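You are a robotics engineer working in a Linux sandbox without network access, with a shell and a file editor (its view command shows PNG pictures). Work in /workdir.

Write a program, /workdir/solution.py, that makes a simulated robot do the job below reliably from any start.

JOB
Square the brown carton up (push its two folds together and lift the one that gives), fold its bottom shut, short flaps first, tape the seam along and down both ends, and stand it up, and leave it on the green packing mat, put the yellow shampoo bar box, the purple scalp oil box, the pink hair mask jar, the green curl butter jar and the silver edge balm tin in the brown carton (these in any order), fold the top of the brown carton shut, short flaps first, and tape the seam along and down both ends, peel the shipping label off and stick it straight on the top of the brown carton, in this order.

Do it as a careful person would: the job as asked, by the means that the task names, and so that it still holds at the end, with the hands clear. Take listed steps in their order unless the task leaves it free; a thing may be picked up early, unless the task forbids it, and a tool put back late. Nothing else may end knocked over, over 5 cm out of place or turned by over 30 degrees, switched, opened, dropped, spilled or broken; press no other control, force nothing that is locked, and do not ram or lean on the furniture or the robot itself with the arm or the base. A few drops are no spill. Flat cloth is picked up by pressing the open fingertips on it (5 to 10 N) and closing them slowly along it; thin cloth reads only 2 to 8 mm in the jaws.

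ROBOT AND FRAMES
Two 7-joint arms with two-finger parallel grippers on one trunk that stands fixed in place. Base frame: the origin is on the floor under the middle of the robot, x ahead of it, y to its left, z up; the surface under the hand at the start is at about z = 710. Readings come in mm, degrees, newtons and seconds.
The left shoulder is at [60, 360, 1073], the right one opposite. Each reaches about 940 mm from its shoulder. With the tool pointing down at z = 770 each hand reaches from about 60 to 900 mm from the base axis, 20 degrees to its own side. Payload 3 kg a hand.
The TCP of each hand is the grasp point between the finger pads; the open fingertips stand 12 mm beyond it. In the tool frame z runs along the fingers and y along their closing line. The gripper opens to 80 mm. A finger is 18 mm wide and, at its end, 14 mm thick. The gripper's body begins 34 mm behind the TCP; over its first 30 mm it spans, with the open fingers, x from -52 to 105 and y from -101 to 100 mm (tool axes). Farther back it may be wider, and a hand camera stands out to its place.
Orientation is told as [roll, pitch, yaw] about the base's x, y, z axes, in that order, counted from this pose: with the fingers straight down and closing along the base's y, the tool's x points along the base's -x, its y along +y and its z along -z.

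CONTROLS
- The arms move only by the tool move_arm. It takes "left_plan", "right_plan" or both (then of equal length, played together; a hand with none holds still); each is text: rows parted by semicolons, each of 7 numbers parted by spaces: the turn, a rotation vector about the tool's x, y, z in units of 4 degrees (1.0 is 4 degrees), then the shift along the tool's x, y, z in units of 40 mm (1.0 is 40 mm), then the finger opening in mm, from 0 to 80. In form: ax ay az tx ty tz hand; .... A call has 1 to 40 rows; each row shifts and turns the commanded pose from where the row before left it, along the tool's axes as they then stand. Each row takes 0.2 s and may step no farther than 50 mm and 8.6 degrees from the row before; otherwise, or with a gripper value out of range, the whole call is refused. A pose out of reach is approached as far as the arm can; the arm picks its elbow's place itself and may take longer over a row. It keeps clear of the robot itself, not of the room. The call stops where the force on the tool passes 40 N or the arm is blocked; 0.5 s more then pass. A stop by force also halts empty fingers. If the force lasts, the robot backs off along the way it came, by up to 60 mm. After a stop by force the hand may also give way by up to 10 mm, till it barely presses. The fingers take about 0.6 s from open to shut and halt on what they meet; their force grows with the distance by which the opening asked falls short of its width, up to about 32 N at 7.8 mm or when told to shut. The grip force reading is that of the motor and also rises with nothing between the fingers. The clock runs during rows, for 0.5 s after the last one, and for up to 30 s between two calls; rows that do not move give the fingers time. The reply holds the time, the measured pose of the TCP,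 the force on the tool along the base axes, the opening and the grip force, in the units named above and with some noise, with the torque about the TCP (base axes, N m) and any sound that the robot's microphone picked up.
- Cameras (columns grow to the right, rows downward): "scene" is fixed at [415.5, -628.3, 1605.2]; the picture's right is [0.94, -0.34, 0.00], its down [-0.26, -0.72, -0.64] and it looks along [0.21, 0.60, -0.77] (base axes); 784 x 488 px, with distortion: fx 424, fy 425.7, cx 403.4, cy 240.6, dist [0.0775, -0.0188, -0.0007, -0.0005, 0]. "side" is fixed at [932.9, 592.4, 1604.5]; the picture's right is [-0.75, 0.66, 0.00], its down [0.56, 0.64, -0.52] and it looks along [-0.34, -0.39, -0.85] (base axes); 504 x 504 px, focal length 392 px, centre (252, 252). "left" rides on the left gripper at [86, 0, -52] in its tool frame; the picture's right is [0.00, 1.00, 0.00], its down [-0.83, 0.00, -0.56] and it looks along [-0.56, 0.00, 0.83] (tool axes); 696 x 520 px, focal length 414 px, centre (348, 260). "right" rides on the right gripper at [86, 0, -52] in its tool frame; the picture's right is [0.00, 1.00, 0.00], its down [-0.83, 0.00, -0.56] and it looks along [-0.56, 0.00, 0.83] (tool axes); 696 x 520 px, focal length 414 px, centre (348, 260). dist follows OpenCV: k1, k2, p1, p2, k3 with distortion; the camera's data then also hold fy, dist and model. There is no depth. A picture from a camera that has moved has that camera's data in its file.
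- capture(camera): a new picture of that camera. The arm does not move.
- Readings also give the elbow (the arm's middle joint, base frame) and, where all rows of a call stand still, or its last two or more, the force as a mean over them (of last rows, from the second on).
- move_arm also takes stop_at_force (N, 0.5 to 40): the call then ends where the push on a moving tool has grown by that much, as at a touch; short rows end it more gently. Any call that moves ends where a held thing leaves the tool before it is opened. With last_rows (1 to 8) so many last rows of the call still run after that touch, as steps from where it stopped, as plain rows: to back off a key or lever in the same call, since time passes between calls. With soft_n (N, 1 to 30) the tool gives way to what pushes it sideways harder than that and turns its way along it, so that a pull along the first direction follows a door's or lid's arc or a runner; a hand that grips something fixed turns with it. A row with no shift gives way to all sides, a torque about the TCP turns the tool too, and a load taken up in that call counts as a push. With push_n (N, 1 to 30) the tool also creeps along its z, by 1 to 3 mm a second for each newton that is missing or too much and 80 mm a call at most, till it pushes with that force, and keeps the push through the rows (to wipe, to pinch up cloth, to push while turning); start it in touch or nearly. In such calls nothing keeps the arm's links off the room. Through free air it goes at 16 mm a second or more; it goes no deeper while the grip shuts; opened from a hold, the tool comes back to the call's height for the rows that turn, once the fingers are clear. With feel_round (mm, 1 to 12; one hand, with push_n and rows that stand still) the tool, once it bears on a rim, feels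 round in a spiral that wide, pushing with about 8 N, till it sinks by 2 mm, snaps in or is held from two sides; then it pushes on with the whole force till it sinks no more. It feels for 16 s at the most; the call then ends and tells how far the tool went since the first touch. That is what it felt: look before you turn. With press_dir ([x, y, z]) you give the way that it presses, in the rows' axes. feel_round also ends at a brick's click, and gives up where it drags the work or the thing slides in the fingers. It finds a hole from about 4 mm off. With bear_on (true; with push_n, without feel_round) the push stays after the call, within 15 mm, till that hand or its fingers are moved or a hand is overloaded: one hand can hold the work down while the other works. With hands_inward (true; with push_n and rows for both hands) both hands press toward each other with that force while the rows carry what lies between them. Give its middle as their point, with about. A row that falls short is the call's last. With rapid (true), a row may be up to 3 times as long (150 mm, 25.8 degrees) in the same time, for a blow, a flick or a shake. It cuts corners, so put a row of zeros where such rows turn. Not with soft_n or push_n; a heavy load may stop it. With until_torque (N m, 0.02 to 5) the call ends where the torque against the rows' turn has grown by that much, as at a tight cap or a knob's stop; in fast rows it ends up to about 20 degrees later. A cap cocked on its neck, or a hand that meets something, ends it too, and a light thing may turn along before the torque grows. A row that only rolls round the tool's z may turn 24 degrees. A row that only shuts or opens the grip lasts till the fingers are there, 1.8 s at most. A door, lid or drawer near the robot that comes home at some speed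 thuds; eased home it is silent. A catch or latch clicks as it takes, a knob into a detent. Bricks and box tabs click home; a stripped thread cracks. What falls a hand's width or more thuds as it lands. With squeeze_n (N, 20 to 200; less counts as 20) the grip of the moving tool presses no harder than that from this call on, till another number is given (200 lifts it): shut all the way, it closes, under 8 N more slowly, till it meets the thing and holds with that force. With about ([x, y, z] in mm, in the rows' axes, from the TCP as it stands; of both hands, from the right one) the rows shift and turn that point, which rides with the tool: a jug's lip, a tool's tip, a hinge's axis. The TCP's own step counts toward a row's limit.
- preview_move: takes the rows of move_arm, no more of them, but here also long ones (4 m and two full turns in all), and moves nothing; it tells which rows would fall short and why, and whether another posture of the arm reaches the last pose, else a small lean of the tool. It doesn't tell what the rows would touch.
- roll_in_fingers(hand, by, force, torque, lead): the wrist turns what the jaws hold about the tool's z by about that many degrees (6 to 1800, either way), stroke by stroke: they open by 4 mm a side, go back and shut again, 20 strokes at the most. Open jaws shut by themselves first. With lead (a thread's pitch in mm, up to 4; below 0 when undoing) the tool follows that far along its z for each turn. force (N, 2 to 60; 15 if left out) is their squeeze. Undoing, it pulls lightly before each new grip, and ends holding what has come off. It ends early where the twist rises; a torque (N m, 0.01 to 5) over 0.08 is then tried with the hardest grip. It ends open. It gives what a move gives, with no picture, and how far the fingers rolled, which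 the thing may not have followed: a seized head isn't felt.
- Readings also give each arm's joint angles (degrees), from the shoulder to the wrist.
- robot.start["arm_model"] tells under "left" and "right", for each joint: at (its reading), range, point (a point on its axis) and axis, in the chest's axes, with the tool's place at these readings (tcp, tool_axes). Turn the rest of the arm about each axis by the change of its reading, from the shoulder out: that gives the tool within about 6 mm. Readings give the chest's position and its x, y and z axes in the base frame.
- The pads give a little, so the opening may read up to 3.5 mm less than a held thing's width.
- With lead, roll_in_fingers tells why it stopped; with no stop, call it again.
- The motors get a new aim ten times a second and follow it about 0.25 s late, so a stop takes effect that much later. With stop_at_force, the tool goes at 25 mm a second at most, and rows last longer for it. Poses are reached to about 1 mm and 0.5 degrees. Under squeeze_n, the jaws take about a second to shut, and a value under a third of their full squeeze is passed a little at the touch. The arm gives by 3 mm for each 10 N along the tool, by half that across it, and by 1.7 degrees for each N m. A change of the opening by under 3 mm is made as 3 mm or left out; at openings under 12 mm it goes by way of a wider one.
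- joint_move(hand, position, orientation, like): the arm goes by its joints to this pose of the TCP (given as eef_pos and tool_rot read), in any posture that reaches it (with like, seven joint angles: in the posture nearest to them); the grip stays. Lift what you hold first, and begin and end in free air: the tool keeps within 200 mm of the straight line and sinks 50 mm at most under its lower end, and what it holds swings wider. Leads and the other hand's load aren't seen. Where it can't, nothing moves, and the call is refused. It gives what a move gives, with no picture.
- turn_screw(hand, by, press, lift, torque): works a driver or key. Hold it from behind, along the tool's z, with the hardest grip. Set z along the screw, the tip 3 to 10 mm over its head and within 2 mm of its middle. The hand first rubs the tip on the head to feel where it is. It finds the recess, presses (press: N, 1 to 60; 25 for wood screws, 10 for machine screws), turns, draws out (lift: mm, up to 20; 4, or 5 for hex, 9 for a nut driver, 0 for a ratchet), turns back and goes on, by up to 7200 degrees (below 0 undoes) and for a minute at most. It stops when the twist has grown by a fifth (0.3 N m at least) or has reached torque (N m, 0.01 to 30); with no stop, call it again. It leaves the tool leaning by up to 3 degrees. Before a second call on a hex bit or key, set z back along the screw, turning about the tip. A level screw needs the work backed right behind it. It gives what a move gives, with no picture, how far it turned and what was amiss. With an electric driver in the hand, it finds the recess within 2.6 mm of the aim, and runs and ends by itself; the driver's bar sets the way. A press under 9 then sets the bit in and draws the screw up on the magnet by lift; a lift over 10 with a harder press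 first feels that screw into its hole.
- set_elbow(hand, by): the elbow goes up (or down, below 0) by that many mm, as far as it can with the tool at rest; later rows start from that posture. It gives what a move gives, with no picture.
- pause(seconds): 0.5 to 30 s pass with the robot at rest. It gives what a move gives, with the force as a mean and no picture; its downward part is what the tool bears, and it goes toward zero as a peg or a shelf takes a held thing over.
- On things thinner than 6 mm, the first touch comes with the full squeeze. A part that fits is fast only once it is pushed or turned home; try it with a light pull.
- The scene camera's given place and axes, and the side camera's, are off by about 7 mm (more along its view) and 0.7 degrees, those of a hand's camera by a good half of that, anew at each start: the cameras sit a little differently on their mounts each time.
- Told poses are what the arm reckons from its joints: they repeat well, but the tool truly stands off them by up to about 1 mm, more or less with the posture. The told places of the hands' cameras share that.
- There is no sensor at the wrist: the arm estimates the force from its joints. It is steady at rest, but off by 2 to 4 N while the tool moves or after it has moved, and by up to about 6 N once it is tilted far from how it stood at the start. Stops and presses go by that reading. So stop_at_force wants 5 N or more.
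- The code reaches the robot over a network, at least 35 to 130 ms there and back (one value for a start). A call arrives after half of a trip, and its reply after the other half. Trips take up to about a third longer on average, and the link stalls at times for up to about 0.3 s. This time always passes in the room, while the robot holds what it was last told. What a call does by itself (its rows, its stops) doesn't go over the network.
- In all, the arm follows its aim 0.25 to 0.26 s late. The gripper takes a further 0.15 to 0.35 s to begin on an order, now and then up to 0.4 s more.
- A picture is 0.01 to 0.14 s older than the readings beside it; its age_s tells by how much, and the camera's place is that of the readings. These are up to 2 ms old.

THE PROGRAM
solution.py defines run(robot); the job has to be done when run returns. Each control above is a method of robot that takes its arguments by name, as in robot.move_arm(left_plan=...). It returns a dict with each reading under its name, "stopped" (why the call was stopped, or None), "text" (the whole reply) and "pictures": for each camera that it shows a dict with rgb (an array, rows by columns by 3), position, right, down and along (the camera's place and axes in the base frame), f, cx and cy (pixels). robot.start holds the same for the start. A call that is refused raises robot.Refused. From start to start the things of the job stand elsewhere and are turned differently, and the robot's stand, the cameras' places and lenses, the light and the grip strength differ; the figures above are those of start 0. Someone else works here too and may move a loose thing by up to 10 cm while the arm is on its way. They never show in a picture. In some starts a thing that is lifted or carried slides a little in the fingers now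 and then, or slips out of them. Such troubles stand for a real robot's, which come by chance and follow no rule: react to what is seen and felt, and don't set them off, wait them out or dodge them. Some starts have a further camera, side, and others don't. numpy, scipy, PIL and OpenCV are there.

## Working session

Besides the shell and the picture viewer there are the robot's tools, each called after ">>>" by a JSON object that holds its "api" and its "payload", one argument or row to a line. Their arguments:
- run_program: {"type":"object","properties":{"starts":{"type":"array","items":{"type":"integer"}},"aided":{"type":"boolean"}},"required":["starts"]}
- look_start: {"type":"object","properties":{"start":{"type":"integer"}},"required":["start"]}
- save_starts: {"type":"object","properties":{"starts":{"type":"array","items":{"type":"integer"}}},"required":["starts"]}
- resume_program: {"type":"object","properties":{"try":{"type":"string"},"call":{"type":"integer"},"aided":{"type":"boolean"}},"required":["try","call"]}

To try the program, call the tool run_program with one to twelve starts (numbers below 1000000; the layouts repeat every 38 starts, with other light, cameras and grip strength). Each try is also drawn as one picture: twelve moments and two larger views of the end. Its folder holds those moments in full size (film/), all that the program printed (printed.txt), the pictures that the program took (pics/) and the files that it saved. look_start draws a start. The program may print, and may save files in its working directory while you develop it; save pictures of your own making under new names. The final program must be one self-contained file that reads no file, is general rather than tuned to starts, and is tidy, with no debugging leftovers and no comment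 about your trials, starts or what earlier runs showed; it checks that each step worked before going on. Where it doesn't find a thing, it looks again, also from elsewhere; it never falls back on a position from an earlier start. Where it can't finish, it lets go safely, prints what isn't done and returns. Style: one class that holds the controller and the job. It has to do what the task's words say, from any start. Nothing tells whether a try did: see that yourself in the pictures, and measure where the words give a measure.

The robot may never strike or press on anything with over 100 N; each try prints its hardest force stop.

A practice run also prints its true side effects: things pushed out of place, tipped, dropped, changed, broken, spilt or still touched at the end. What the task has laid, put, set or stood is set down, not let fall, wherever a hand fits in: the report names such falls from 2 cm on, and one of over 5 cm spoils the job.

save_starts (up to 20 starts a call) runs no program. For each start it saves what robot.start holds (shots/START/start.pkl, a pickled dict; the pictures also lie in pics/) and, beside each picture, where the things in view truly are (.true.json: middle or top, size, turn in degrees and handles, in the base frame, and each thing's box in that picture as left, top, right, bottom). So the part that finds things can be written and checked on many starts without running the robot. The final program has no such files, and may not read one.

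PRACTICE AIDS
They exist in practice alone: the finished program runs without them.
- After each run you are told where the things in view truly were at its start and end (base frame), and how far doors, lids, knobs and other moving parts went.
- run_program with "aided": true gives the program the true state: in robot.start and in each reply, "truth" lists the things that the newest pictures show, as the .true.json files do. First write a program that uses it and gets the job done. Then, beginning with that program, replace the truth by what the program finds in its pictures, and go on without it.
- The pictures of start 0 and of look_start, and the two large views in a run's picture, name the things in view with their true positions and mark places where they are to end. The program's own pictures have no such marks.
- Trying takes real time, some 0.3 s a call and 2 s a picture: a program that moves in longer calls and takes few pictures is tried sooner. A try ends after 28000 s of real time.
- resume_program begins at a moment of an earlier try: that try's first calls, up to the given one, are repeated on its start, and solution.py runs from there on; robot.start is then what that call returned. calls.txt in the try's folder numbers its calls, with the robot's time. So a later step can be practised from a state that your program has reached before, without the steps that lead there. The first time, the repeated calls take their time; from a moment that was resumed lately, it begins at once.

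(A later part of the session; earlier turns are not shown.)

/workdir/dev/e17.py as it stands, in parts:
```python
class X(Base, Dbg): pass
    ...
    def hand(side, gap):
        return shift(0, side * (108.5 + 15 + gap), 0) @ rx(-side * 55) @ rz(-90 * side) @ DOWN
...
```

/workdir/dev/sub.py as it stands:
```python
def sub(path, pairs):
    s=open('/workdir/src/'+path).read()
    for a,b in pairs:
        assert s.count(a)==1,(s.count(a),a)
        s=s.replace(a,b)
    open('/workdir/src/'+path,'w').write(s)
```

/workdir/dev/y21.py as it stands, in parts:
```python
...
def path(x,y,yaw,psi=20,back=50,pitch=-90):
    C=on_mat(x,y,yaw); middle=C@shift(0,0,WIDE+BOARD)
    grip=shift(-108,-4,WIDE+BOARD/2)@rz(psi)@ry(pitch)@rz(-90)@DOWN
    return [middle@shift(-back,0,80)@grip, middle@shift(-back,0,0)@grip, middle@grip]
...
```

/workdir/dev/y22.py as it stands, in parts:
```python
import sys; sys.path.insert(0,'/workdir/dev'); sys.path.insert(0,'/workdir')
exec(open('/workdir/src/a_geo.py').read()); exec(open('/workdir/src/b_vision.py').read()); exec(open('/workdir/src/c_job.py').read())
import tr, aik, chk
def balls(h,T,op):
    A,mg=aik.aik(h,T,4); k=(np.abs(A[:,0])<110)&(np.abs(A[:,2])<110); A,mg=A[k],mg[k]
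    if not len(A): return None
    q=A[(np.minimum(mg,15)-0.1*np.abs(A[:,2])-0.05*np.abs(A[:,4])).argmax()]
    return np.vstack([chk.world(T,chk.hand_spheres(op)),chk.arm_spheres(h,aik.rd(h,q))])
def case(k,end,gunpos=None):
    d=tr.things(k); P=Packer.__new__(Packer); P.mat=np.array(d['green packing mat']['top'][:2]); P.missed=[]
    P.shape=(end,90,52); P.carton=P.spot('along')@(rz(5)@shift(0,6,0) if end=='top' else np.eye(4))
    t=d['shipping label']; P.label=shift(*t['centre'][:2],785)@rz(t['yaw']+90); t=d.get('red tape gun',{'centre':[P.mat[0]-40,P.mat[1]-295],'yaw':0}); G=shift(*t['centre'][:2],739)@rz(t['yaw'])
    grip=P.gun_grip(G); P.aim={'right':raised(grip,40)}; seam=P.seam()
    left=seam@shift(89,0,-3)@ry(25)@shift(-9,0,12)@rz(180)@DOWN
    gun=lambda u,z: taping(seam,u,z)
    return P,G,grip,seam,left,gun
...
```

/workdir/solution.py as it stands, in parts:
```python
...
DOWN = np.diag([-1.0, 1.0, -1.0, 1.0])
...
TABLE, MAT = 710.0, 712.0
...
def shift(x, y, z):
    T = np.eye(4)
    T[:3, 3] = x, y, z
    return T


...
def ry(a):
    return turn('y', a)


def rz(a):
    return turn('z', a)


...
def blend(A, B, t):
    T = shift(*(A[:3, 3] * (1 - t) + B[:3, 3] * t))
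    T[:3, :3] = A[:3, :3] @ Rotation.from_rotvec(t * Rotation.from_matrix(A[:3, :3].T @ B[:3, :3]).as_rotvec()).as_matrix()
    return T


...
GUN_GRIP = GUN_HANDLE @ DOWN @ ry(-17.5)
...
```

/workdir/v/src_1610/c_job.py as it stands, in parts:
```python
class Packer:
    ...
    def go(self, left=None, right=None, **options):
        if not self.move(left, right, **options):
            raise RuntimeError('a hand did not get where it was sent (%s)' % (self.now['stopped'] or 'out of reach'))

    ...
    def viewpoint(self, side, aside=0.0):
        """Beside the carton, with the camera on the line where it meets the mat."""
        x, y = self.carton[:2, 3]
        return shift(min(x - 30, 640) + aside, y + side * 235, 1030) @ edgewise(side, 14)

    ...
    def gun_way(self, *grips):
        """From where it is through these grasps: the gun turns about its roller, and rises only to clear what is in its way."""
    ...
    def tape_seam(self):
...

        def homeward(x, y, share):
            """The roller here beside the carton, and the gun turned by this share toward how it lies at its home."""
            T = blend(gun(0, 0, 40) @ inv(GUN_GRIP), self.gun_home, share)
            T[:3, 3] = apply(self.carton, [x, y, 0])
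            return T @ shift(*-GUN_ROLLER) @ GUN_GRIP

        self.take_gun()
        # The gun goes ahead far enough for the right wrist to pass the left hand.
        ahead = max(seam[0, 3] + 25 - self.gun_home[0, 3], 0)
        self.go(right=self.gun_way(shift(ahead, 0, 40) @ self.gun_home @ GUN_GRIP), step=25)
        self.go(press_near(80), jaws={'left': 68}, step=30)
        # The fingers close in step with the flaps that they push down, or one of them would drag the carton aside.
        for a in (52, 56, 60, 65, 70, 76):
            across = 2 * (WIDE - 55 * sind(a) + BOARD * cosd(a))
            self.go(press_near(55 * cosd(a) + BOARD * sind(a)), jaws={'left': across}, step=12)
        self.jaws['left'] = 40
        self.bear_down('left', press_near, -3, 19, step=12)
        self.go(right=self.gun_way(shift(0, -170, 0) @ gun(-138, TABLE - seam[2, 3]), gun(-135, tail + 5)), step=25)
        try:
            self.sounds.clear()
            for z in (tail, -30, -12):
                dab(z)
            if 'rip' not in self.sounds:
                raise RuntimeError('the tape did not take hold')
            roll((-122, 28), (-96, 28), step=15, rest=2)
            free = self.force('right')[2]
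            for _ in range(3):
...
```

```bash
cd /workdir; cut -c1-210 runs/103_start272/log.txt | awk 'NR>1' | paste - - 2>/dev/null | head -0; grep -v "^LOOK\|^SEEK" runs/103_start272/log.txt | python -c "
import sys,re
for l in sys.stdin:
    if l.startswith('      R'): print('   ',l.split(' L ')[0].strip())
    elif l.startswith('      '): pass
    else:
        p=l.split('|'); print(' '.join(p[0].split()[:3]), p[1].split(' C')[0][:60].strip() if len(p)>1 else '', 'SHORT' if 'short' in l else '', end='')
" | tail -52
```

```text
653 #10 seek:1044 [524,-209,985] F[0,0,1] M0.14 o79.9     R [9,4,7,124,4,67,14] [162,-333,1382]
657 #12 grab:1340 [523,-285,776] F[0,0,0] M0.06 o50.0     R [29,26,-23,140,-72,7,80] [255,-289,1326]
659 #13 grab:1341 [534,-294,739] F[-1,-1,0] M0.04 o50.0     R [31,34,-27,134,-78,2,88] [284,-268,1292]
661 #14 grab:1343 [535,-293,742] F[-1,1,7] M-0.01 o24.1     R [31,34,-27,134,-78,1,88] [284,-270,1293]
663 #15 grab:1349 [535,-294,779] F[0,-1,-4] M0.38 o21.8     R [26,26,-21,139,-68,7,74] [258,-297,1325]
665 #16 tape_seam:1429 [588,-294,779] F[-1,0,-4] M0.26 o21.8     R [2,30,-3,134,-54,-1,55] [288,-355,1307]
668 #17 tape_seam:1430 [588,-294,780] F[0,0,-4] M0.35 o21.8     R [2,30,-2,134,-53,-1,55] [288,-355,1307]
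670 #18 tape_seam:1434 [588,-294,780] F[0,0,-4] M0.36 o21.8     R [2,30,-2,134,-53,-1,55] [288,-356,1307]
671 #19 tape_seam:1434 [588,-294,780] F[0,0,-4] M0.31 o21.8     R [2,30,-2,134,-53,-1,55] [288,-355,1307]
672 #20 tape_seam:1434 [588,-294,780] F[0,0,-4] M0.32 o21.8     R [2,30,-2,134,-53,-1,55] [288,-355,1307]
673 #21 tape_seam:1434 [588,-294,780] F[0,0,-4] M0.32 o21.8     R [2,30,-2,134,-53,-1,55] [288,-355,1307]
674 #22 tape_seam:1434 [588,-294,780] F[0,0,-4] M0.31 o21.8     R [2,30,-2,134,-53,-1,55] [288,-355,1307]
676 #23 tape_seam:1434 [588,-294,780] F[0,0,-4] M0.31 o21.8     R [2,30,-2,134,-53,-1,55] [288,-355,1307]
677 #24 bear_down:832 [588,-294,780] F[0,0,-4] M0.31 o21.8     R [2,30,-2,134,-53,-1,55] [288,-355,1307]
678 #25 bear_down:838 [588,-294,780] F[0,0,-4] M0.32 o21.8     R [2,30,-2,134,-53,-1,55] [288,-355,1307]
680 #26 bear_down:838 [588,-294,780] F[0,0,-4] M0.31 o21.8     R [2,30,-2,134,-53,-1,55] [288,-355,1307]
687 #27 tape_seam:1437 [773,-39,956] F[-6,1,-3] M-0.18 o21.8     R [-20,65,52,74,33,55,72] [372,-404,1159]
688 #28 dab:1410 [762,-40,951] F[-4,2,-3] M-0.09 o21.8     R [-22,64,53,78,34,53,70] [369,-411,1165]
689 #29 dab:1410 [746,-42,952] F[0,2,-2] M-0.87 o22.8  heard: rip     R [-25,63,55,84,34,50,68] [363,-426,1176]
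690 #30 dab:1410 [762,-40,950] F[-6,1,-2] M-0.32 o22.1     R [-22,65,54,78,33,53,71] [369,-413,1162]
690 #31 dab:1410 [763,-40,966] F[-6,1,-3] M-0.16 o21.8     R [-22,64,54,78,33,53,72] [367,-413,1170]
691 #32 dab:1410 [746,-42,966] F[0,2,-4] M-1.12 o22.8  heard: rip     R [-25,61,56,84,35,50,68] [360,-426,1184]
692 #33 dab:1410 [763,-40,966] F[-5,0,-2] M-0.05 o22.1     R [-22,63,54,78,34,54,72] [367,-413,1171]
693 #34 dab:1410 [763,-40,984] F[-5,1,-3] M-0.06 o21.8     R [-22,62,54,78,34,54,73] [364,-413,1180]
694 #35 dab:1410 [747,-42,984] F[0,1,-3] M-0.92 o22.8  heard: rip     R [-25,60,56,84,36,51,69] [356,-425,1194]
694 #36 dab:1410 [763,-40,984] F[-5,0,-2] M-0.21 o22.1     R [-22,62,54,78,34,54,72] [364,-413,1181]
696 #37 tape_seam:1444 [734,-43,1024] F[-5,1,-4] M-0.12 o21.8     R [-28,55,58,88,36,52,73] [343,-433,1218]
698 #38 tape_seam:1447 [732,-43,1006] F[-5,1,-3] M-0.17 o21.8     R [-28,56,58,88,36,51,71] [346,-434,1212]
699 #39 tape_seam:1447 [733,-43,1006] F[-5,0,4] M0.01 o21.8  heard: rip     R [-28,56,58,88,36,51,71] [347,-433,1211]
704 #40 tape_seam:1452 [614,-53,1009] F[-3,2,10] M-0.3 o21.8  heard: rip, rip, rip     R [-48,48,73,119,47,37,52] [287,-491,1267]
709 #41 tape_seam:1453 [614,-53,1009] F[-4,2,11] M-0.16 o21.8     R [-48,48,73,119,47,37,53] [287,-491,1268]
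716 #42 tape_seam:1454 [436,-70,992] F[-7,1,5] M-0.51 o22.1  heard: rip, rip, rip     R [-71,69,96,155,62,3,6] [233,-609,1194]
718 #43 tape_seam:1455 [437,-71,992] F[-6,1,4] M-0.57 o22.1     R [-71,70,96,155,62,3,5] [233,-611,1192]
720 #44 bear_down:832 [436,-70,992] F[-6,1,2] M-0.46 o22.1     R [-71,69,96,155,62,3,6] [232,-610,1194]
721 #45 bear_down:838 [435,-70,992] F[-6,1,2] M-0.46 o22.1     R [-71,69,96,155,62,3,6] [232,-610,1193]
727 #46 tape_seam:1457 [313,-82,880] F[-6,3,-3] M0.21 o21.8     R [-66,56,69,164,108,37,-100] [244,-585,1223]
730 #47 tape_seam:1458 [327,-79,849] F[-13,1,-2] M0.61 o22.4  heard: rip, rip     R [-60,60,61,159,104,38,-100] [269,-577,1199]
733 #48 tape_seam:1461 [383,-74,920] F[-4,0,-4] M-0.08 o22.8  heard: snap, rip, sn     R [-68,57,84,155,103,21,-52] [237,-578,1240]
735 #49 tape_seam:1468 [351,-78,940] F[-6,2,-4] M0.02 o22.4     R [-74,57,91,161,107,19,-53] [212,-590,1248]
738 #50 tape_seam:1469 [351,-78,940] F[-6,2,-4] M0.05 o22.4     R [-74,57,91,161,108,19,-53] [212,-590,1248]
740 #51 put_gun_back:1371 [348,-114,909] F[-4,1,-4] M0.04 o22.1     R [-76,52,96,163,95,9,-42] [197,-577,1275]
741 #52 raise_elbow:871 [348,-114,909] F[-4,1,-4] M-0.04 o22.1     R [-85,25,106,164,100,34,-36] [149,-468,1368]
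742 #53 put_gun_back:1371 [345,-154,888] F[-4,1,-4] M-0.03 o22.1  heard: snap     R [-93,24,115,167,85,23,-28] [130,-458,1377]
744 #54 put_gun_back:1371 [376,-192,893] F[-3,1,-4] M0.09 o22.1     R [-104,22,122,167,63,20,-16] [108,-452,1382]
746 #55 put_gun_back:1371 [408,-235,848] F[-4,0,-5] M0.1 o22.1     R [-99,1,116,160,77,26,-35] [138,-341,1390]
747 #56 put_gun_back:1371 [468,-256,814] F[-2,0,-3] M0.23 o21.8     R [-100,-25,124,149,82,24,-40] [156,-201,1341]
748 #57 put_gun_back:1371 [533,-293,784] F[0,1,-4] M0.67 o21.8     R [-104,-45,130,138,84,15,-44] [183,-121,1259]
751 #58 raise_elbow:871 [533,-293,785] F[-1,0,-3] M0.46 o21.8  right hand out of re     R [-134,-28,149,148,4,-4,15] [237,-238,1318]
752 #59 put_down:883 [533,-292,762] F[-1,1,-3] M0.36 o21.8     R [-137,-32,152,146,4,-7,16] [255,-233,1302]
754 #60 put_down:884 [534,-293,744] F[0,1,-2] M0.33 o21.8  stopped in row 6 (rig     R [-141,-35,156,145,4,-10,17] [270,-233,1288]
755 #61 put_down:885 [534,-293,744] F[-1,1,0] M0.23 o52.0     R [-140,-35,155,145,4,-9,17] [269,-231,1289]
756 #62 put_down:886 [535,-293,783] F[0,1,1] M0.08 o52.0     R [-133,-29,148,147,4,-4,15] [238,-235,1317]
```

```bash
cd /workdir && python - <<'E'
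import sys; sys.path.insert(0,'dev')
from sub import sub
sub('c_job.py',[("""        # The gun goes ahead far enough for the right wrist to pass the left hand.
        ahead = max(seam[0, 3] + 25 - self.gun_home[0, 3], 0)
        self.go(right=self.gun_way(shift(ahead, 0, 40) @ self.gun_home @ GUN_GRIP), step=25)
""","""        # The right wrist gets past the near end of the carton before the left hand comes there.
        way = self.gun_way(shift(0, -170, 0) @ gun(-138, TABLE - seam[2, 3]), gun(-135, tail + 5))
        self.go(right=way[:len(way) // 2], step=25)
"""),("""        self.go(right=self.gun_way(shift(0, -170, 0) @ gun(-138, TABLE - seam[2, 3]), gun(-135, tail + 5)), step=25)
""","""        self.go(right=way[len(way) // 2:], step=25)
""")])
E
dev/mk.sh final; cat > dev/y24.py <<'E'
from y22 import *
for k in (2,3,6,17,22,33,36,30,8,11):
    for end in ('bottom','top'):
        P,G,grip,seam,left,gun=case(k,end); L=balls('left',left,40)
        hi=seam@shift(89,0,80)@ry(25)@shift(-9,0,12)@rz(180)@DOWN
        way=P.gun_way(shift(0,-170,0)@gun(-138,TABLE-seam[2,3]),gun(-135,-40))
        f=lambda A,B: int(chk.ss(A,B)) if A is not None and B is not None else 999
        V=balls('left',P.viewpoint(1),80)
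        first=min(f(V,balls('right',T,22)) for T in way[:8])
        R=balls('right',way[7],22)
        come=[f(balls('left',blend(P.viewpoint(1),hi,t),68),R) for t in (0,.3,.6,.8,1)]+[f(L,R)]
        print(k,end[:3],'first',first,'left comes',come,'second',[f(L,balls('right',T,22)) for T in way[8::2]+way[-1:]], np.round(way[7][:3,3]))
E
cd dev && timeout 200 python y24.py 2>&1 | tail -22; cd ..; grep -n "def bring_in_reach" -A16 solution.py
```

```text
2 bot first 304 left comes [416, 373, 302, 255, 210, 197] second [186, 167, 160, 150, 148] [ 793. -143.  934.]
2 top first 310 left comes [416, 364, 296, 243, 197, 208] second [200, 182, 170, 152, 148] [ 793. -143.  934.]
3 bot first 290 left comes [416, 373, 302, 255, 210, 197] second [186, 167, 160, 150, 148] [ 793. -143.  934.]
3 top first 297 left comes [416, 364, 296, 243, 197, 208] second [200, 182, 170, 152, 148] [ 793. -143.  934.]
6 bot first 261 left comes [415, 372, 291, 228, 172, 198] second [187, 168, 150, 136, 145] [ 793. -227.  934.]
6 top first 279 left comes [415, 364, 298, 244, 198, 209] second [201, 183, 172, 154, 150] [ 793. -227.  934.]
17 bot first 267 left comes [415, 372, 291, 228, 172, 198] second [187, 168, 150, 136, 145] [ 793. -227.  934.]
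17 top first 284 left comes [415, 364, 298, 244, 198, 209] second [201, 183, 172, 154, 150] [ 793. -227.  934.]
22 bot first 276 left comes [415, 372, 291, 228, 172, 198] second [187, 168, 150, 136, 145] [ 793. -227.  934.]
22 top first 296 left comes [415, 364, 298, 244, 198, 209] second [201, 183, 172, 154, 150] [ 793. -227.  934.]
33 bot first 258 left comes [415, 372, 298, 235, 179, 198] second [187, 168, 161, 151, 142] [ 793. -192.  934.]
33 top first 275 left comes [415, 364, 298, 244, 198, 209] second [201, 183, 172, 154, 150] [ 793. -192.  934.]
36 bot first 296 left comes [416, 373, 302, 255, 210, 197] second [186, 167, 160, 150, 148] [ 793. -143.  934.]
36 top first 306 left comes [416, 364, 296, 243, 197, 208] second [200, 182, 170, 152, 148] [ 793. -143.  934.]
30 bot first 312 left comes [415, 372, 290, 227, 171, 198] second [187, 168, 151, 137, 145] [ 793. -232.  934.]
30 top first 312 left comes [415, 364, 298, 244, 198, 209] second [201, 183, 172, 154, 150] [ 793. -232.  934.]
8 bot first 261 left comes [416, 371, 300, 253, 208, 195] second [184, 165, 158, 148, 147] [793. -94. 934.]
8 top first 277 left comes [416, 365, 294, 241, 195, 206] second [198, 180, 168, 151, 147] [793. -94. 934.]
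11 bot first 273 left comes [426, 377, 308, 262, 217, 204] second [192, 172, 162, 149, 143] [ 833. -106.  934.]
11 top first 287 left comes [426, 371, 303, 250, 204, 215] second [206, 186, 172, 152, 147] [ 833. -106.  934.]
1291:    def bring_in_reach(self):
1292-        """Turn the carton to the right if the right hand could not get the gun behind it."""
1293-        def in_reach():
1294-            return norm(apply(taping(self.seam(), -135, -40), [0, 0, -207]) - SHOULDER * [1, -1, 1]) < 798
1295-
1296-        def turn_right():
1297-            contact = touch([30, WIDE + BOARD, 88], [0, 1, 0], edgewise(1, 50))
1298-            self.shove('left', contact, [0, 1, 0], self.carton @ shift(0, -6, 0) @ rz(-6))
1299-
1300-        if not in_reach():
1301-            self.until(lambda: self.see_carton() and in_reach(), turn_right)
1302-
1303-    def gun_way(self, *grips):
1304-        """From where it is through these grasps: the gun turns about its roller, and rises only to clear what is in its way."""
1305-        def lowest(T):
1306-            balls = np.vstack([balls_at(T @ inv(GUN_GRIP), GUN_BALLS), hand_balls(T, 22)])
1307-            least = max(TABLE + 30 - (balls[:, 2] - balls[:, 3]).min(), 0)
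```

```bash
cd /workdir && M=3 timeout 300 python dev/mock.py 6 36 2>&1 | tail -5 | cut -c1-200; awk 'length>130' solution.py | wc -l; mkdir -p v/src_1708 && cp src/*.py solution.py v/src_1708/; diff v/src_1515/solution.py solution.py | tail -16; grep -c "class " solution.py
```

```text
t 712.5999999999991
LR fold_longs:528 6(5) 36(5)
LR fold_longs:538 6(5) 36(5)
0
<         self.go(middle @ shift(-50, 0, 80) @ grip, self.parking(-1), jaws={'left': 50})
---
>         self.move(middle @ shift(-50, 0, 80) @ grip, self.parking(-1), jaws={'left': 50})
>         if self.now['left_elbow'][0] < 0:
>             # With its elbow swung behind the trunk, the arm would not get to the flap.
>             self.lift(1030, ['left'])
>             self.by_joints('left', middle @ shift(-50, 0, 160) @ grip, [45, 10, 15, 140, -100, 90, 60])
>         self.go(middle @ shift(-50, 0, 80) @ grip)
1418a1427,1429
>         # The right wrist gets past the near end of the carton before the left hand comes there.
>         way = self.gun_way(shift(0, -170, 0) @ gun(-138, TABLE - seam[2, 3]), gun(-135, tail + 5))
>         self.go(right=way[:len(way) // 2], step=25)
1426c1437
<         self.go(right=self.gun_way(shift(0, -170, 0) @ gun(-138, TABLE - seam[2, 3]), gun(-135, tail + 5)), step=25)
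---
>         self.go(right=way[len(way) // 2:], step=25)
1
```

>>> {"api": "run_program", "payload": {
  "starts": [310,288,274,283,302,241,242,243,244,246,247,248]
}}

```text
start 310: the program ran to its end; ended at 908 s after 468 calls; force stops 2, the hardest at 40 N; side effects: none; picture: runs/104_start310/film.png
truly, at the start (base frame, mm): brown carton middle [487.0, -74.0, 714.0], turned 135.0 degrees; green packing mat top [610.0, 5.0, 712.0], turned -90.0 degrees; yellow shampoo bar box middle [410.0, 311.0, 725.0], turned -150.0 degrees; brown carton inside top [517.0, -43.0, 791.0], turned 135.0 degrees; purple scalp oil box middle [760.0, 350.0, 727.0], turned -71.0 degrees; pink hair mask jar middle [713.0, 249.0, 731.0], turned -4.0 degrees; green curl butter jar middle [621.0, 450.0, 731.0], turned -30.0 degrees; silver edge balm tin middle [534.0, 427.0, 724.0], turned -2.0 degrees; shipping label middle [503.0, -446.0, 785.0], turned -79.0 degrees; brown carton left wall middle [508.0, -95.0, 721.0], turned to 2.0 degrees (shut 90.0, open 0.0); brown carton left top flap middle [447.0, -155.0, 720.0], turned to 0.0 degrees (shut 90.0, open 0.0); brown carton left bottom flap middle [568.0, -36.0, 722.0], turned to 0.0 degrees (shut 90.0, open 0.0); brown carton front top flap middle [424.0, -137.0, 713.0], turned to 0.1 degrees (shut 90.0, open 0.0); brown carton front bottom flap middle [550.0, -12.0, 715.0], turned to 0.0 degrees (shut 90.0, open 0.0); brown carton back wall middle [381.0, 32.0, 722.0], turned to 178.0 degrees (shut 90.0, open 0.0); brown carton back top flap middle [318.0, -30.0, 721.0], turned to 0.0 degrees (shut 90.0, open 0.0)
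truly, at the end (base frame, mm): brown carton middle [612.0, -129.0, 764.0], turned 179.0 degrees; green packing mat top [610.0, 5.0, 712.0], turned -90.0 degrees; brown carton inside top [613.0, -52.0, 720.0], turned 179.0 degrees; purple scalp oil box middle [683.0, -46.0, 764.0], turned 89.0 degrees; pink hair mask jar middle [616.0, -45.0, 741.0], turned 92.0 degrees; green curl butter jar middle [551.0, -46.0, 770.0], turned 59.0 degrees; silver edge balm tin middle [678.0, -47.0, 733.0], turned 81.0 degrees; shipping label middle [614.0, -83.0, 817.0], turned -91.0 degrees; brown carton front top flap middle [613.0, -91.0, 815.0], turned to 90.2 degrees (shut 90.0, open 0.0); red tape gun middle [568.0, -277.0, 739.0], turned -3.0 degrees; brown carton back top flap middle [612.0, -13.0, 815.0], turned to 90.1 degrees (shut 90.0, open 0.0); brown carton back wall middle [613.0, 25.0, 764.0], turned to 90.5 degrees (shut 90.0, open 0.0); brown carton right top flap middle [544.0, -51.0, 811.0], turned to 89.9 degrees (shut 90.0, open 0.0); label feeder middle [528.0, -441.0, 747.0], turned -79.0 degrees; brown carton left top flap middle [681.0, -53.0, 811.0], turned to 89.9 degrees (shut 90.0, open 0.0); brown carton right wall middle [506.0, -51.0, 764.0], turned to 89.5 degrees (shut 90.0, open 0.0)
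truly, parts that move: brown carton left wall turns from 90 (shut) to 0 (open) degrees: 2 at the start, 2 to 135 on the way, 89.5 at the end; brown carton left top flap turns from 90 (shut) to 0 (open) degrees: 0 at the start, -129.8 to 117.8 on the way, 89.9 at the end; brown carton left bottom flap turns from 90 (shut) to 0 (open) degrees: 0 at the start, 0 to 149 on the way, 89.7 at the end; brown carton front top flap turns from 90 (shut) to 0 (open) degrees: 0.1 at the start, -34.1 to 90.9 on the way, 90.2 at the end; brown carton front bottom flap turns from 90 (shut) to 0 (open) degrees: 0 at the start, -1.2 to 90.4 on the way, 90 at the end; brown carton back wall turns from 90 (shut) to 0 (open) degrees: 178 at the start, 45 to 178 on the way, 90.5 at the end; brown carton back top flap turns from 90 (shut) to 0 (open) degrees: 0 at the start, -33.8 to 90.3 on the way, 90.1 at the end; brown carton back bottom flap turns from 90 (shut) to 0 (open) degrees: 0 at the start, -1.6 to 90.4 on the way, 90 at the end
Interrupted, as a hand did not get where it was sent (stopped in row 7 (left hand): the held thing left the tool; the commanded pose is now the measured one).
The carton is packed, taped and labelled.

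start 288: the program ran to its end; ended at 836 s after 432 calls; force stops 1, the hardest at 40 N; side effects: none; picture: runs/104_start288/film.png
truly, at the start (base frame, mm): brown carton middle [641.0, 58.0, 714.0], turned -90.0 degrees; green packing mat top [610.0, 5.0, 712.0], turned -90.0 degrees; yellow shampoo bar box middle [849.0, 314.0, 725.0], turned -22.0 degrees; brown carton inside top [597.0, 59.0, 790.0], turned -90.0 degrees; purple scalp oil box middle [734.0, 372.0, 727.0], turned -137.0 degrees; pink hair mask jar middle [342.0, 191.0, 731.0], turned -144.0 degrees; green curl butter jar middle [493.0, 421.0, 731.0], turned 4.0 degrees; silver edge balm tin middle [655.0, 256.0, 724.0], turned -68.0 degrees; shipping label middle [545.0, -449.0, 785.0], turned -74.0 degrees; brown carton back wall middle [640.0, -91.0, 723.0], turned to 178.0 degrees (shut 90.0, open 0.0); brown carton right wall middle [640.0, -122.0, 716.0], turned to 2.0 degrees (shut 90.0, open 0.0); red tape gun middle [606.0, -277.0, 739.0], turned 1.0 degrees; brown carton back top flap middle [729.0, -92.0, 723.0], turned to 0.0 degrees (shut 90.0, open 0.0); brown carton back bottom flap middle [551.0, -91.0, 723.0], turned to 0.0 degrees (shut 90.0, open 0.0); brown carton right bottom flap middle [555.0, -121.0, 716.0], turned to -0.0 degrees (shut 90.0, open 0.0); brown carton left bottom flap middle [557.0, 89.0, 720.0], turned to 0.0 degrees (shut 90.0, open 0.0)
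truly, at the end (base frame, mm): brown carton middle [614.0, -132.0, 764.0], turned -179.0 degrees; green packing mat top [610.0, 5.0, 712.0], turned -90.0 degrees; yellow shampoo bar box middle [539.0, -53.0, 734.0], turned 95.0 degrees; brown carton inside top [612.0, -55.0, 720.0], turned -179.0 degrees; purple scalp oil box middle [613.0, -49.0, 774.0], turned -89.0 degrees; pink hair mask jar middle [612.0, -46.0, 736.0], turned -53.0 degrees; green curl butter jar middle [545.0, -49.0, 770.0], turned 96.0 degrees; silver edge balm tin middle [671.0, -48.0, 733.0], turned 6.0 degrees; shipping label middle [613.0, -85.0, 817.0], turned -89.0 degrees; brown carton front top flap middle [613.0, -93.0, 815.0], turned to 90.2 degrees (shut 90.0, open 0.0); brown carton back top flap middle [607.0, -16.0, 815.0], turned to 90.1 degrees (shut 90.0, open 0.0); red tape gun middle [608.0, -284.0, 739.0], turned -1.0 degrees; brown carton back wall middle [606.0, 22.0, 764.0], turned to 92.0 degrees (shut 90.0, open 0.0); label feeder middle [570.0, -442.0, 747.0], turned -74.0 degrees; brown carton right top flap middle [541.0, -55.0, 811.0], turned to 89.9 degrees (shut 90.0, open 0.0); brown carton left top flap middle [679.0, -55.0, 811.0], turned to 89.9 degrees (shut 90.0, open 0.0)
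truly, parts that move: brown carton back wall turns from 90 (shut) to 0 (open) degrees: 178 at the start, 45 to 178 on the way, 92 at the end; brown carton right wall turns from 90 (shut) to 0 (open) degrees: 2 at the start, 2 to 135 on the way, 88 at the end; brown carton back top flap turns from 90 (shut) to 0 (open) degrees: 0 at the start, -33.8 to 90.3 on the way, 90.1 at the end; brown carton back bottom flap turns from 90 (shut) to 0 (open) degrees: 0 at the start, -2.3 to 90.4 on the way, 90 at the end; brown carton right bottom flap turns from 90 (shut) to 0 (open) degrees: -0 at the start, -0 to 154.3 on the way, 89.7 at the end; brown carton left bottom flap turns from 90 (shut) to 0 (open) degrees: 0 at the start, 0 to 150.9 on the way, 89.7 at the end; brown carton front bottom flap turns from 90 (shut) to 0 (open) degrees: 0 at the start, -1.2 to 90.4 on the way, 90 at the end; brown carton left wall turns from 90 (shut) to 0 (open) degrees: 2 at the start, 2 to 135 on the way, 88 at the end
The carton is packed, taped and labelled.

start 274: the program ran to its end; ended at 908 s after 443 calls; force stops 0; side effects: none; picture: runs/104_start274/film.png
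truly, at the start (base frame, mm): brown carton middle [483.0, 209.0, 714.0], turned -113.0 degrees; green packing mat top [610.0, 155.0, 712.0], turned -90.0 degrees; yellow shampoo bar box middle [402.0, 434.0, 725.0], turned 169.0 degrees; brown carton inside top [441.0, 227.0, 790.0], turned -113.0 degrees; purple scalp oil box middle [720.0, 446.0, 727.0], turned 123.0 degrees; pink hair mask jar middle [584.0, 609.0, 731.0], turned 128.0 degrees; green curl butter jar middle [456.0, 580.0, 731.0], turned 13.0 degrees; silver edge balm tin middle [773.0, 224.0, 725.0], turned -97.0 degrees; shipping label middle [507.0, -291.0, 785.0], turned -91.0 degrees; brown carton back top flap middle [505.0, 36.0, 723.0], turned to 0.0 degrees (shut 90.0, open 0.0); brown carton back wall middle [423.0, 71.0, 722.0], turned to 178.0 degrees (shut 90.0, open 0.0); brown carton back bottom flap middle [342.0, 107.0, 721.0], turned to 0.0 degrees (shut 90.0, open 0.0); brown carton front top flap middle [565.0, 174.0, 715.0], turned to 0.0 degrees (shut 90.0, open 0.0); brown carton left top flap middle [573.0, 203.0, 722.0], turned to 0.0 degrees (shut 90.0, open 0.0); brown carton left wall middle [495.0, 237.0, 721.0], turned to 2.0 degrees (shut 90.0, open 0.0); brown carton front bottom flap middle [402.0, 244.0, 713.0], turned to 0.1 degrees (shut 90.0, open 0.0)
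truly, at the end (base frame, mm): brown carton middle [614.0, 4.0, 764.0], turned 180.0 degrees; green packing mat top [610.0, 155.0, 712.0], turned -90.0 degrees; purple scalp oil box middle [621.0, 90.0, 774.0], turned -93.0 degrees; pink hair mask jar middle [615.0, 91.0, 736.0], turned -142.0 degrees; green curl butter jar middle [550.0, 89.0, 770.0], turned 104.0 degrees; silver edge balm tin middle [673.0, 87.0, 733.0], turned 21.0 degrees; shipping label middle [613.0, 51.0, 817.0], turned -90.0 degrees; brown carton front top flap middle [614.0, 42.0, 815.0], turned to 90.3 degrees (shut 90.0, open 0.0); brown carton back top flap middle [608.0, 119.0, 815.0], turned to 90.1 degrees (shut 90.0, open 0.0); red tape gun middle [637.0, -147.0, 739.0], turned 3.0 degrees; brown carton back wall middle [608.0, 157.0, 764.0], turned to 92.6 degrees (shut 90.0, open 0.0); label feeder middle [533.0, -291.0, 747.0], turned -91.0 degrees; brown carton right top flap middle [542.0, 82.0, 811.0], turned to 90.0 degrees (shut 90.0, open 0.0); brown carton left top flap middle [679.0, 79.0, 811.0], turned to 90.0 degrees (shut 90.0, open 0.0); brown carton right wall middle [504.0, 81.0, 764.0], turned to 87.4 degrees (shut 90.0, open 0.0); brown carton front bottom flap middle [614.0, 42.0, 714.0], turned to 90.0 degrees (shut 90.0, open 0.0)
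truly, parts that move: brown carton back top flap turns from 90 (shut) to 0 (open) degrees: 0 at the start, -33.7 to 90.3 on the way, 90.1 at the end; brown carton back wall turns from 90 (shut) to 0 (open) degrees: 178 at the start, 45 to 178 on the way, 92.6 at the end; brown carton back bottom flap turns from 90 (shut) to 0 (open) degrees: 0 at the start, -2.1 to 90.4 on the way, 90 at the end; brown carton front top flap turns from 90 (shut) to 0 (open) degrees: 0 at the start, -34.2 to 90.7 on the way, 90.3 at the end; brown carton left top flap turns from 90 (shut) to 0 (open) degrees: 0 at the start, -143.2 to 132 on the way, 90 at the end; brown carton left wall turns from 90 (shut) to 0 (open) degrees: 2 at the start, 2 to 135 on the way, 87.4 at the end; brown carton front bottom flap turns from 90 (shut) to 0 (open) degrees: 0.1 at the start, -1.3 to 90.3 on the way, 90 at the end; brown carton left bottom flap turns from 90 (shut) to 0 (open) degrees: 0 at the start, 0 to 151.9 on the way, 89.7 at the end
The carton is packed, taped and labelled.

start 283: the program ran to its end; ended at 940 s after 481 calls; force stops 1, the hardest at 40 N; side effects: none; picture: runs/104_start283/film.png
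truly, at the start (base frame, mm): brown carton middle [602.0, -33.0, 714.0], turned -149.0 degrees; green packing mat top [610.0, 5.0, 712.0], turned -90.0 degrees; yellow shampoo bar box middle [841.0, 340.0, 725.0], turned -122.0 degrees; brown carton inside top [580.0, 6.0, 790.0], turned -149.0 degrees; purple scalp oil box middle [709.0, 398.0, 727.0], turned -52.0 degrees; pink hair mask jar middle [496.0, 443.0, 731.0], turned -103.0 degrees; green curl butter jar middle [463.0, 328.0, 731.0], turned 9.0 degrees; silver edge balm tin middle [609.0, 305.0, 724.0], turned -101.0 degrees; shipping label middle [501.0, -436.0, 785.0], turned -104.0 degrees; brown carton left top flap middle [672.0, -90.0, 720.0], turned to 0.0 degrees (shut 90.0, open 0.0); brown carton front top flap middle [648.0, -109.0, 714.0], turned to 0.0 degrees (shut 90.0, open 0.0); brown carton left wall middle [628.0, -17.0, 720.0], turned to 2.0 degrees (shut 90.0, open 0.0); red tape gun middle [586.0, -288.0, 739.0], turned 1.0 degrees; brown carton back top flap middle [519.0, -186.0, 723.0], turned to 0.0 degrees (shut 90.0, open 0.0); brown carton back wall middle [474.0, -109.0, 723.0], turned to 178.0 degrees (shut 90.0, open 0.0); brown carton right top flap middle [491.0, -198.0, 716.0], turned to -0.0 degrees (shut 90.0, open 0.0)
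truly, at the end (base frame, mm): brown carton middle [620.0, -133.0, 764.0], turned -180.0 degrees; green packing mat top [610.0, 5.0, 712.0], turned -90.0 degrees; yellow shampoo bar box middle [548.0, -47.0, 734.0], turned 88.0 degrees; brown carton inside top [619.0, -56.0, 720.0], turned -180.0 degrees; purple scalp oil box middle [621.0, -43.0, 774.0], turned 91.0 degrees; pink hair mask jar middle [620.0, -48.0, 736.0], turned 6.0 degrees; green curl butter jar middle [554.0, -48.0, 770.0], turned 100.0 degrees; silver edge balm tin middle [678.0, -50.0, 733.0], turned -9.0 degrees; shipping label middle [611.0, -88.0, 817.0], turned -89.0 degrees; brown carton front top flap middle [620.0, -95.0, 815.0], turned to 90.2 degrees (shut 90.0, open 0.0); brown carton back top flap middle [613.0, -17.0, 815.0], turned to 90.1 degrees (shut 90.0, open 0.0); red tape gun middle [603.0, -310.0, 739.0], turned -4.0 degrees; brown carton back wall middle [612.0, 21.0, 764.0], turned to 92.6 degrees (shut 90.0, open 0.0); brown carton right top flap middle [547.0, -55.0, 811.0], turned to 89.9 degrees (shut 90.0, open 0.0); label feeder middle [527.0, -442.0, 747.0], turned -104.0 degrees; brown carton left top flap middle [685.0, -57.0, 811.0], turned to 89.9 degrees (shut 90.0, open 0.0)
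truly, parts that move: brown carton left top flap turns from 90 (shut) to 0 (open) degrees: 0 at the start, -141 to 131.7 on the way, 89.9 at the end; brown carton front top flap turns from 90 (shut) to 0 (open) degrees: 0 at the start, -34.1 to 90.7 on the way, 90.2 at the end; brown carton left wall turns from 90 (shut) to 0 (open) degrees: 2 at the start, 2 to 135 on the way, 87.4 at the end; brown carton back top flap turns from 90 (shut) to 0 (open) degrees: 0 at the start, -34.1 to 90.3 on the way, 90.1 at the end; brown carton back wall turns from 90 (shut) to 0 (open) degrees: 178 at the start, 45 to 178 on the way, 92.6 at the end; brown carton right top flap turns from 90 (shut) to 0 (open) degrees: -0 at the start, -142.1 to 104.7 on the way, 89.9 at the end; brown carton right wall turns from 90 (shut) to 0 (open) degrees: 2 at the start, 2 to 135 on the way, 87.4 at the end; brown carton left bottom flap turns from 90 (shut) to 0 (open) degrees: 0 at the start, 0 to 153 on the way, 89.7 at the end
Interrupted, as the hand missed the pink jar.
Interrupted, as a hand did not get where it was sent (stopped in row 4 (left hand): the held thing left the tool; the commanded pose is now the measured one).
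Interrupted, as a hand did not get where it was sent (stopped in row 5 (right hand): the held thing left the tool; the commanded pose is now the measured one).
The carton is packed, taped and labelled.

start 302: the program ran to its end; ended at 977 s after 517 calls; force stops 0; side effects: none; picture: runs/104_start302/film.png
truly, at the start (base frame, mm): brown carton middle [546.0, 133.0, 714.0], turned -87.0 degrees; green packing mat top [610.0, 105.0, 712.0], turned -90.0 degrees; yellow shampoo bar box middle [673.0, 441.0, 725.0], turned 26.0 degrees; brown carton inside top [502.0, 130.0, 790.0], turned -87.0 degrees; purple scalp oil box middle [564.0, 428.0, 727.0], turned -49.0 degrees; pink hair mask jar middle [446.0, 371.0, 731.0], turned 130.0 degrees; green curl butter jar middle [592.0, 568.0, 731.0], turned -180.0 degrees; silver edge balm tin middle [716.0, 354.0, 724.0], turned -7.0 degrees; shipping label middle [635.0, -351.0, 785.0], turned -81.0 degrees; brown carton back wall middle [554.0, -17.0, 723.0], turned to 178.0 degrees (shut 90.0, open 0.0); brown carton back bottom flap middle [465.0, -22.0, 723.0], turned to 0.0 degrees (shut 90.0, open 0.0); brown carton back top flap middle [643.0, -12.0, 723.0], turned to 0.0 degrees (shut 90.0, open 0.0); red tape gun middle [535.0, -187.0, 739.0], turned -5.0 degrees; brown carton front bottom flap middle [457.0, 128.0, 714.0], turned to 0.0 degrees (shut 90.0, open 0.0); brown carton left wall middle [544.0, 163.0, 720.0], turned to 2.0 degrees (shut 90.0, open 0.0); brown carton front top flap middle [635.0, 137.0, 714.0], turned to 0.0 degrees (shut 90.0, open 0.0)
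truly, at the end (base frame, mm): brown carton middle [612.0, -51.0, 764.0], turned 179.0 degrees; green packing mat top [610.0, 105.0, 712.0], turned -90.0 degrees; yellow shampoo bar box middle [545.0, 33.0, 734.0], turned 90.0 degrees; brown carton inside top [613.0, 26.0, 720.0], turned 179.0 degrees; purple scalp oil box middle [621.0, 35.0, 774.0], turned 88.0 degrees; pink hair mask jar middle [616.0, 37.0, 736.0], turned -140.0 degrees; green curl butter jar middle [551.0, 35.0, 770.0], turned -90.0 degrees; silver edge balm tin middle [674.0, 35.0, 733.0], turned 83.0 degrees; shipping label middle [635.0, -351.0, 785.0], turned -81.0 degrees; brown carton front top flap middle [613.0, -13.0, 815.0], turned to 90.3 degrees (shut 90.0, open 0.0); brown carton back top flap middle [610.0, 64.0, 815.0], turned to 90.3 degrees (shut 90.0, open 0.0); red tape gun middle [537.0, -186.0, 739.0], turned -6.0 degrees; brown carton back wall middle [610.0, 103.0, 764.0], turned to 91.3 degrees (shut 90.0, open 0.0); brown carton right top flap middle [543.0, 27.0, 811.0], turned to 90.0 degrees (shut 90.0, open 0.0); label feeder middle [660.0, -347.0, 747.0], turned -81.0 degrees; brown carton left top flap middle [680.0, 24.0, 811.0], turned to 90.0 degrees (shut 90.0, open 0.0)
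truly, parts that move: brown carton back wall turns from 90 (shut) to 0 (open) degrees: 178 at the start, 45 to 178 on the way, 91.3 at the end; brown carton back bottom flap turns from 90 (shut) to 0 (open) degrees: 0 at the start, -2.4 to 90.4 on the way, 90 at the end; brown carton back top flap turns from 90 (shut) to 0 (open) degrees: 0 at the start, -33.9 to 90.3 on the way, 90.3 at the end; brown carton front bottom flap turns from 90 (shut) to 0 (open) degrees: 0 at the start, -1.2 to 90.4 on the way, 90 at the end; brown carton left wall turns from 90 (shut) to 0 (open) degrees: 2 at the start, 2 to 135 on the way, 88.7 at the end; brown carton front top flap turns from 90 (shut) to 0 (open) degrees: 0 at the start, -34.6 to 90.8 on the way, 90.3 at the end; brown carton left bottom flap turns from 90 (shut) to 0 (open) degrees: 0 at the start, 0 to 150.2 on the way, 89.7 at the end; brown carton left top flap turns from 90 (shut) to 0 (open) degrees: 0 at the start, -144.9 to 130.8 on the way, 90 at the end
Interrupted, as a hand did not get where it was sent (out of reach).
Interrupted, as a hand did not get where it was sent (out of reach).
Interrupted, as a hand did not get where it was sent (out of reach).
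Stopped, as a hand did not get where it was sent (out of reach). Not done: tape the top, stick the label on, leave the carton on the mat.

start 241: the program ran to its end; ended at 311 s after 167 calls; force stops 0; side effects: none; picture: runs/104_start241/film.png
truly, at the start (base frame, mm): brown carton middle [595.0, 131.0, 714.0], turned -77.0 degrees; green packing mat top [610.0, 105.0, 712.0], turned -90.0 degrees; yellow shampoo bar box middle [468.0, 506.0, 725.0], turned 125.0 degrees; brown carton inside top [551.0, 121.0, 790.0], turned -77.0 degrees; purple scalp oil box middle [585.0, 529.0, 727.0], turned 18.0 degrees; pink hair mask jar middle [539.0, 407.0, 731.0], turned -39.0 degrees; green curl butter jar middle [417.0, 211.0, 731.0], turned -25.0 degrees; silver edge balm tin middle [713.0, 361.0, 724.0], turned 4.0 degrees; shipping label middle [590.0, -347.0, 785.0], turned -78.0 degrees; brown carton back bottom flap middle [543.0, -35.0, 723.0], turned to 0.0 degrees (shut 90.0, open 0.0); brown carton right bottom flap middle [554.0, -63.0, 716.0], turned to -0.0 degrees (shut 90.0, open 0.0); brown carton back wall middle [629.0, -15.0, 723.0], turned to 178.0 degrees (shut 90.0, open 0.0); red tape gun middle [629.0, -190.0, 739.0], turned 0.0 degrees; brown carton back top flap middle [716.0, 6.0, 723.0], turned to 0.0 degrees (shut 90.0, open 0.0); brown carton right top flap middle [719.0, -24.0, 716.0], turned to -0.0 degrees (shut 90.0, open 0.0); brown carton front bottom flap middle [508.0, 111.0, 714.0], turned to 0.0 degrees (shut 90.0, open 0.0)
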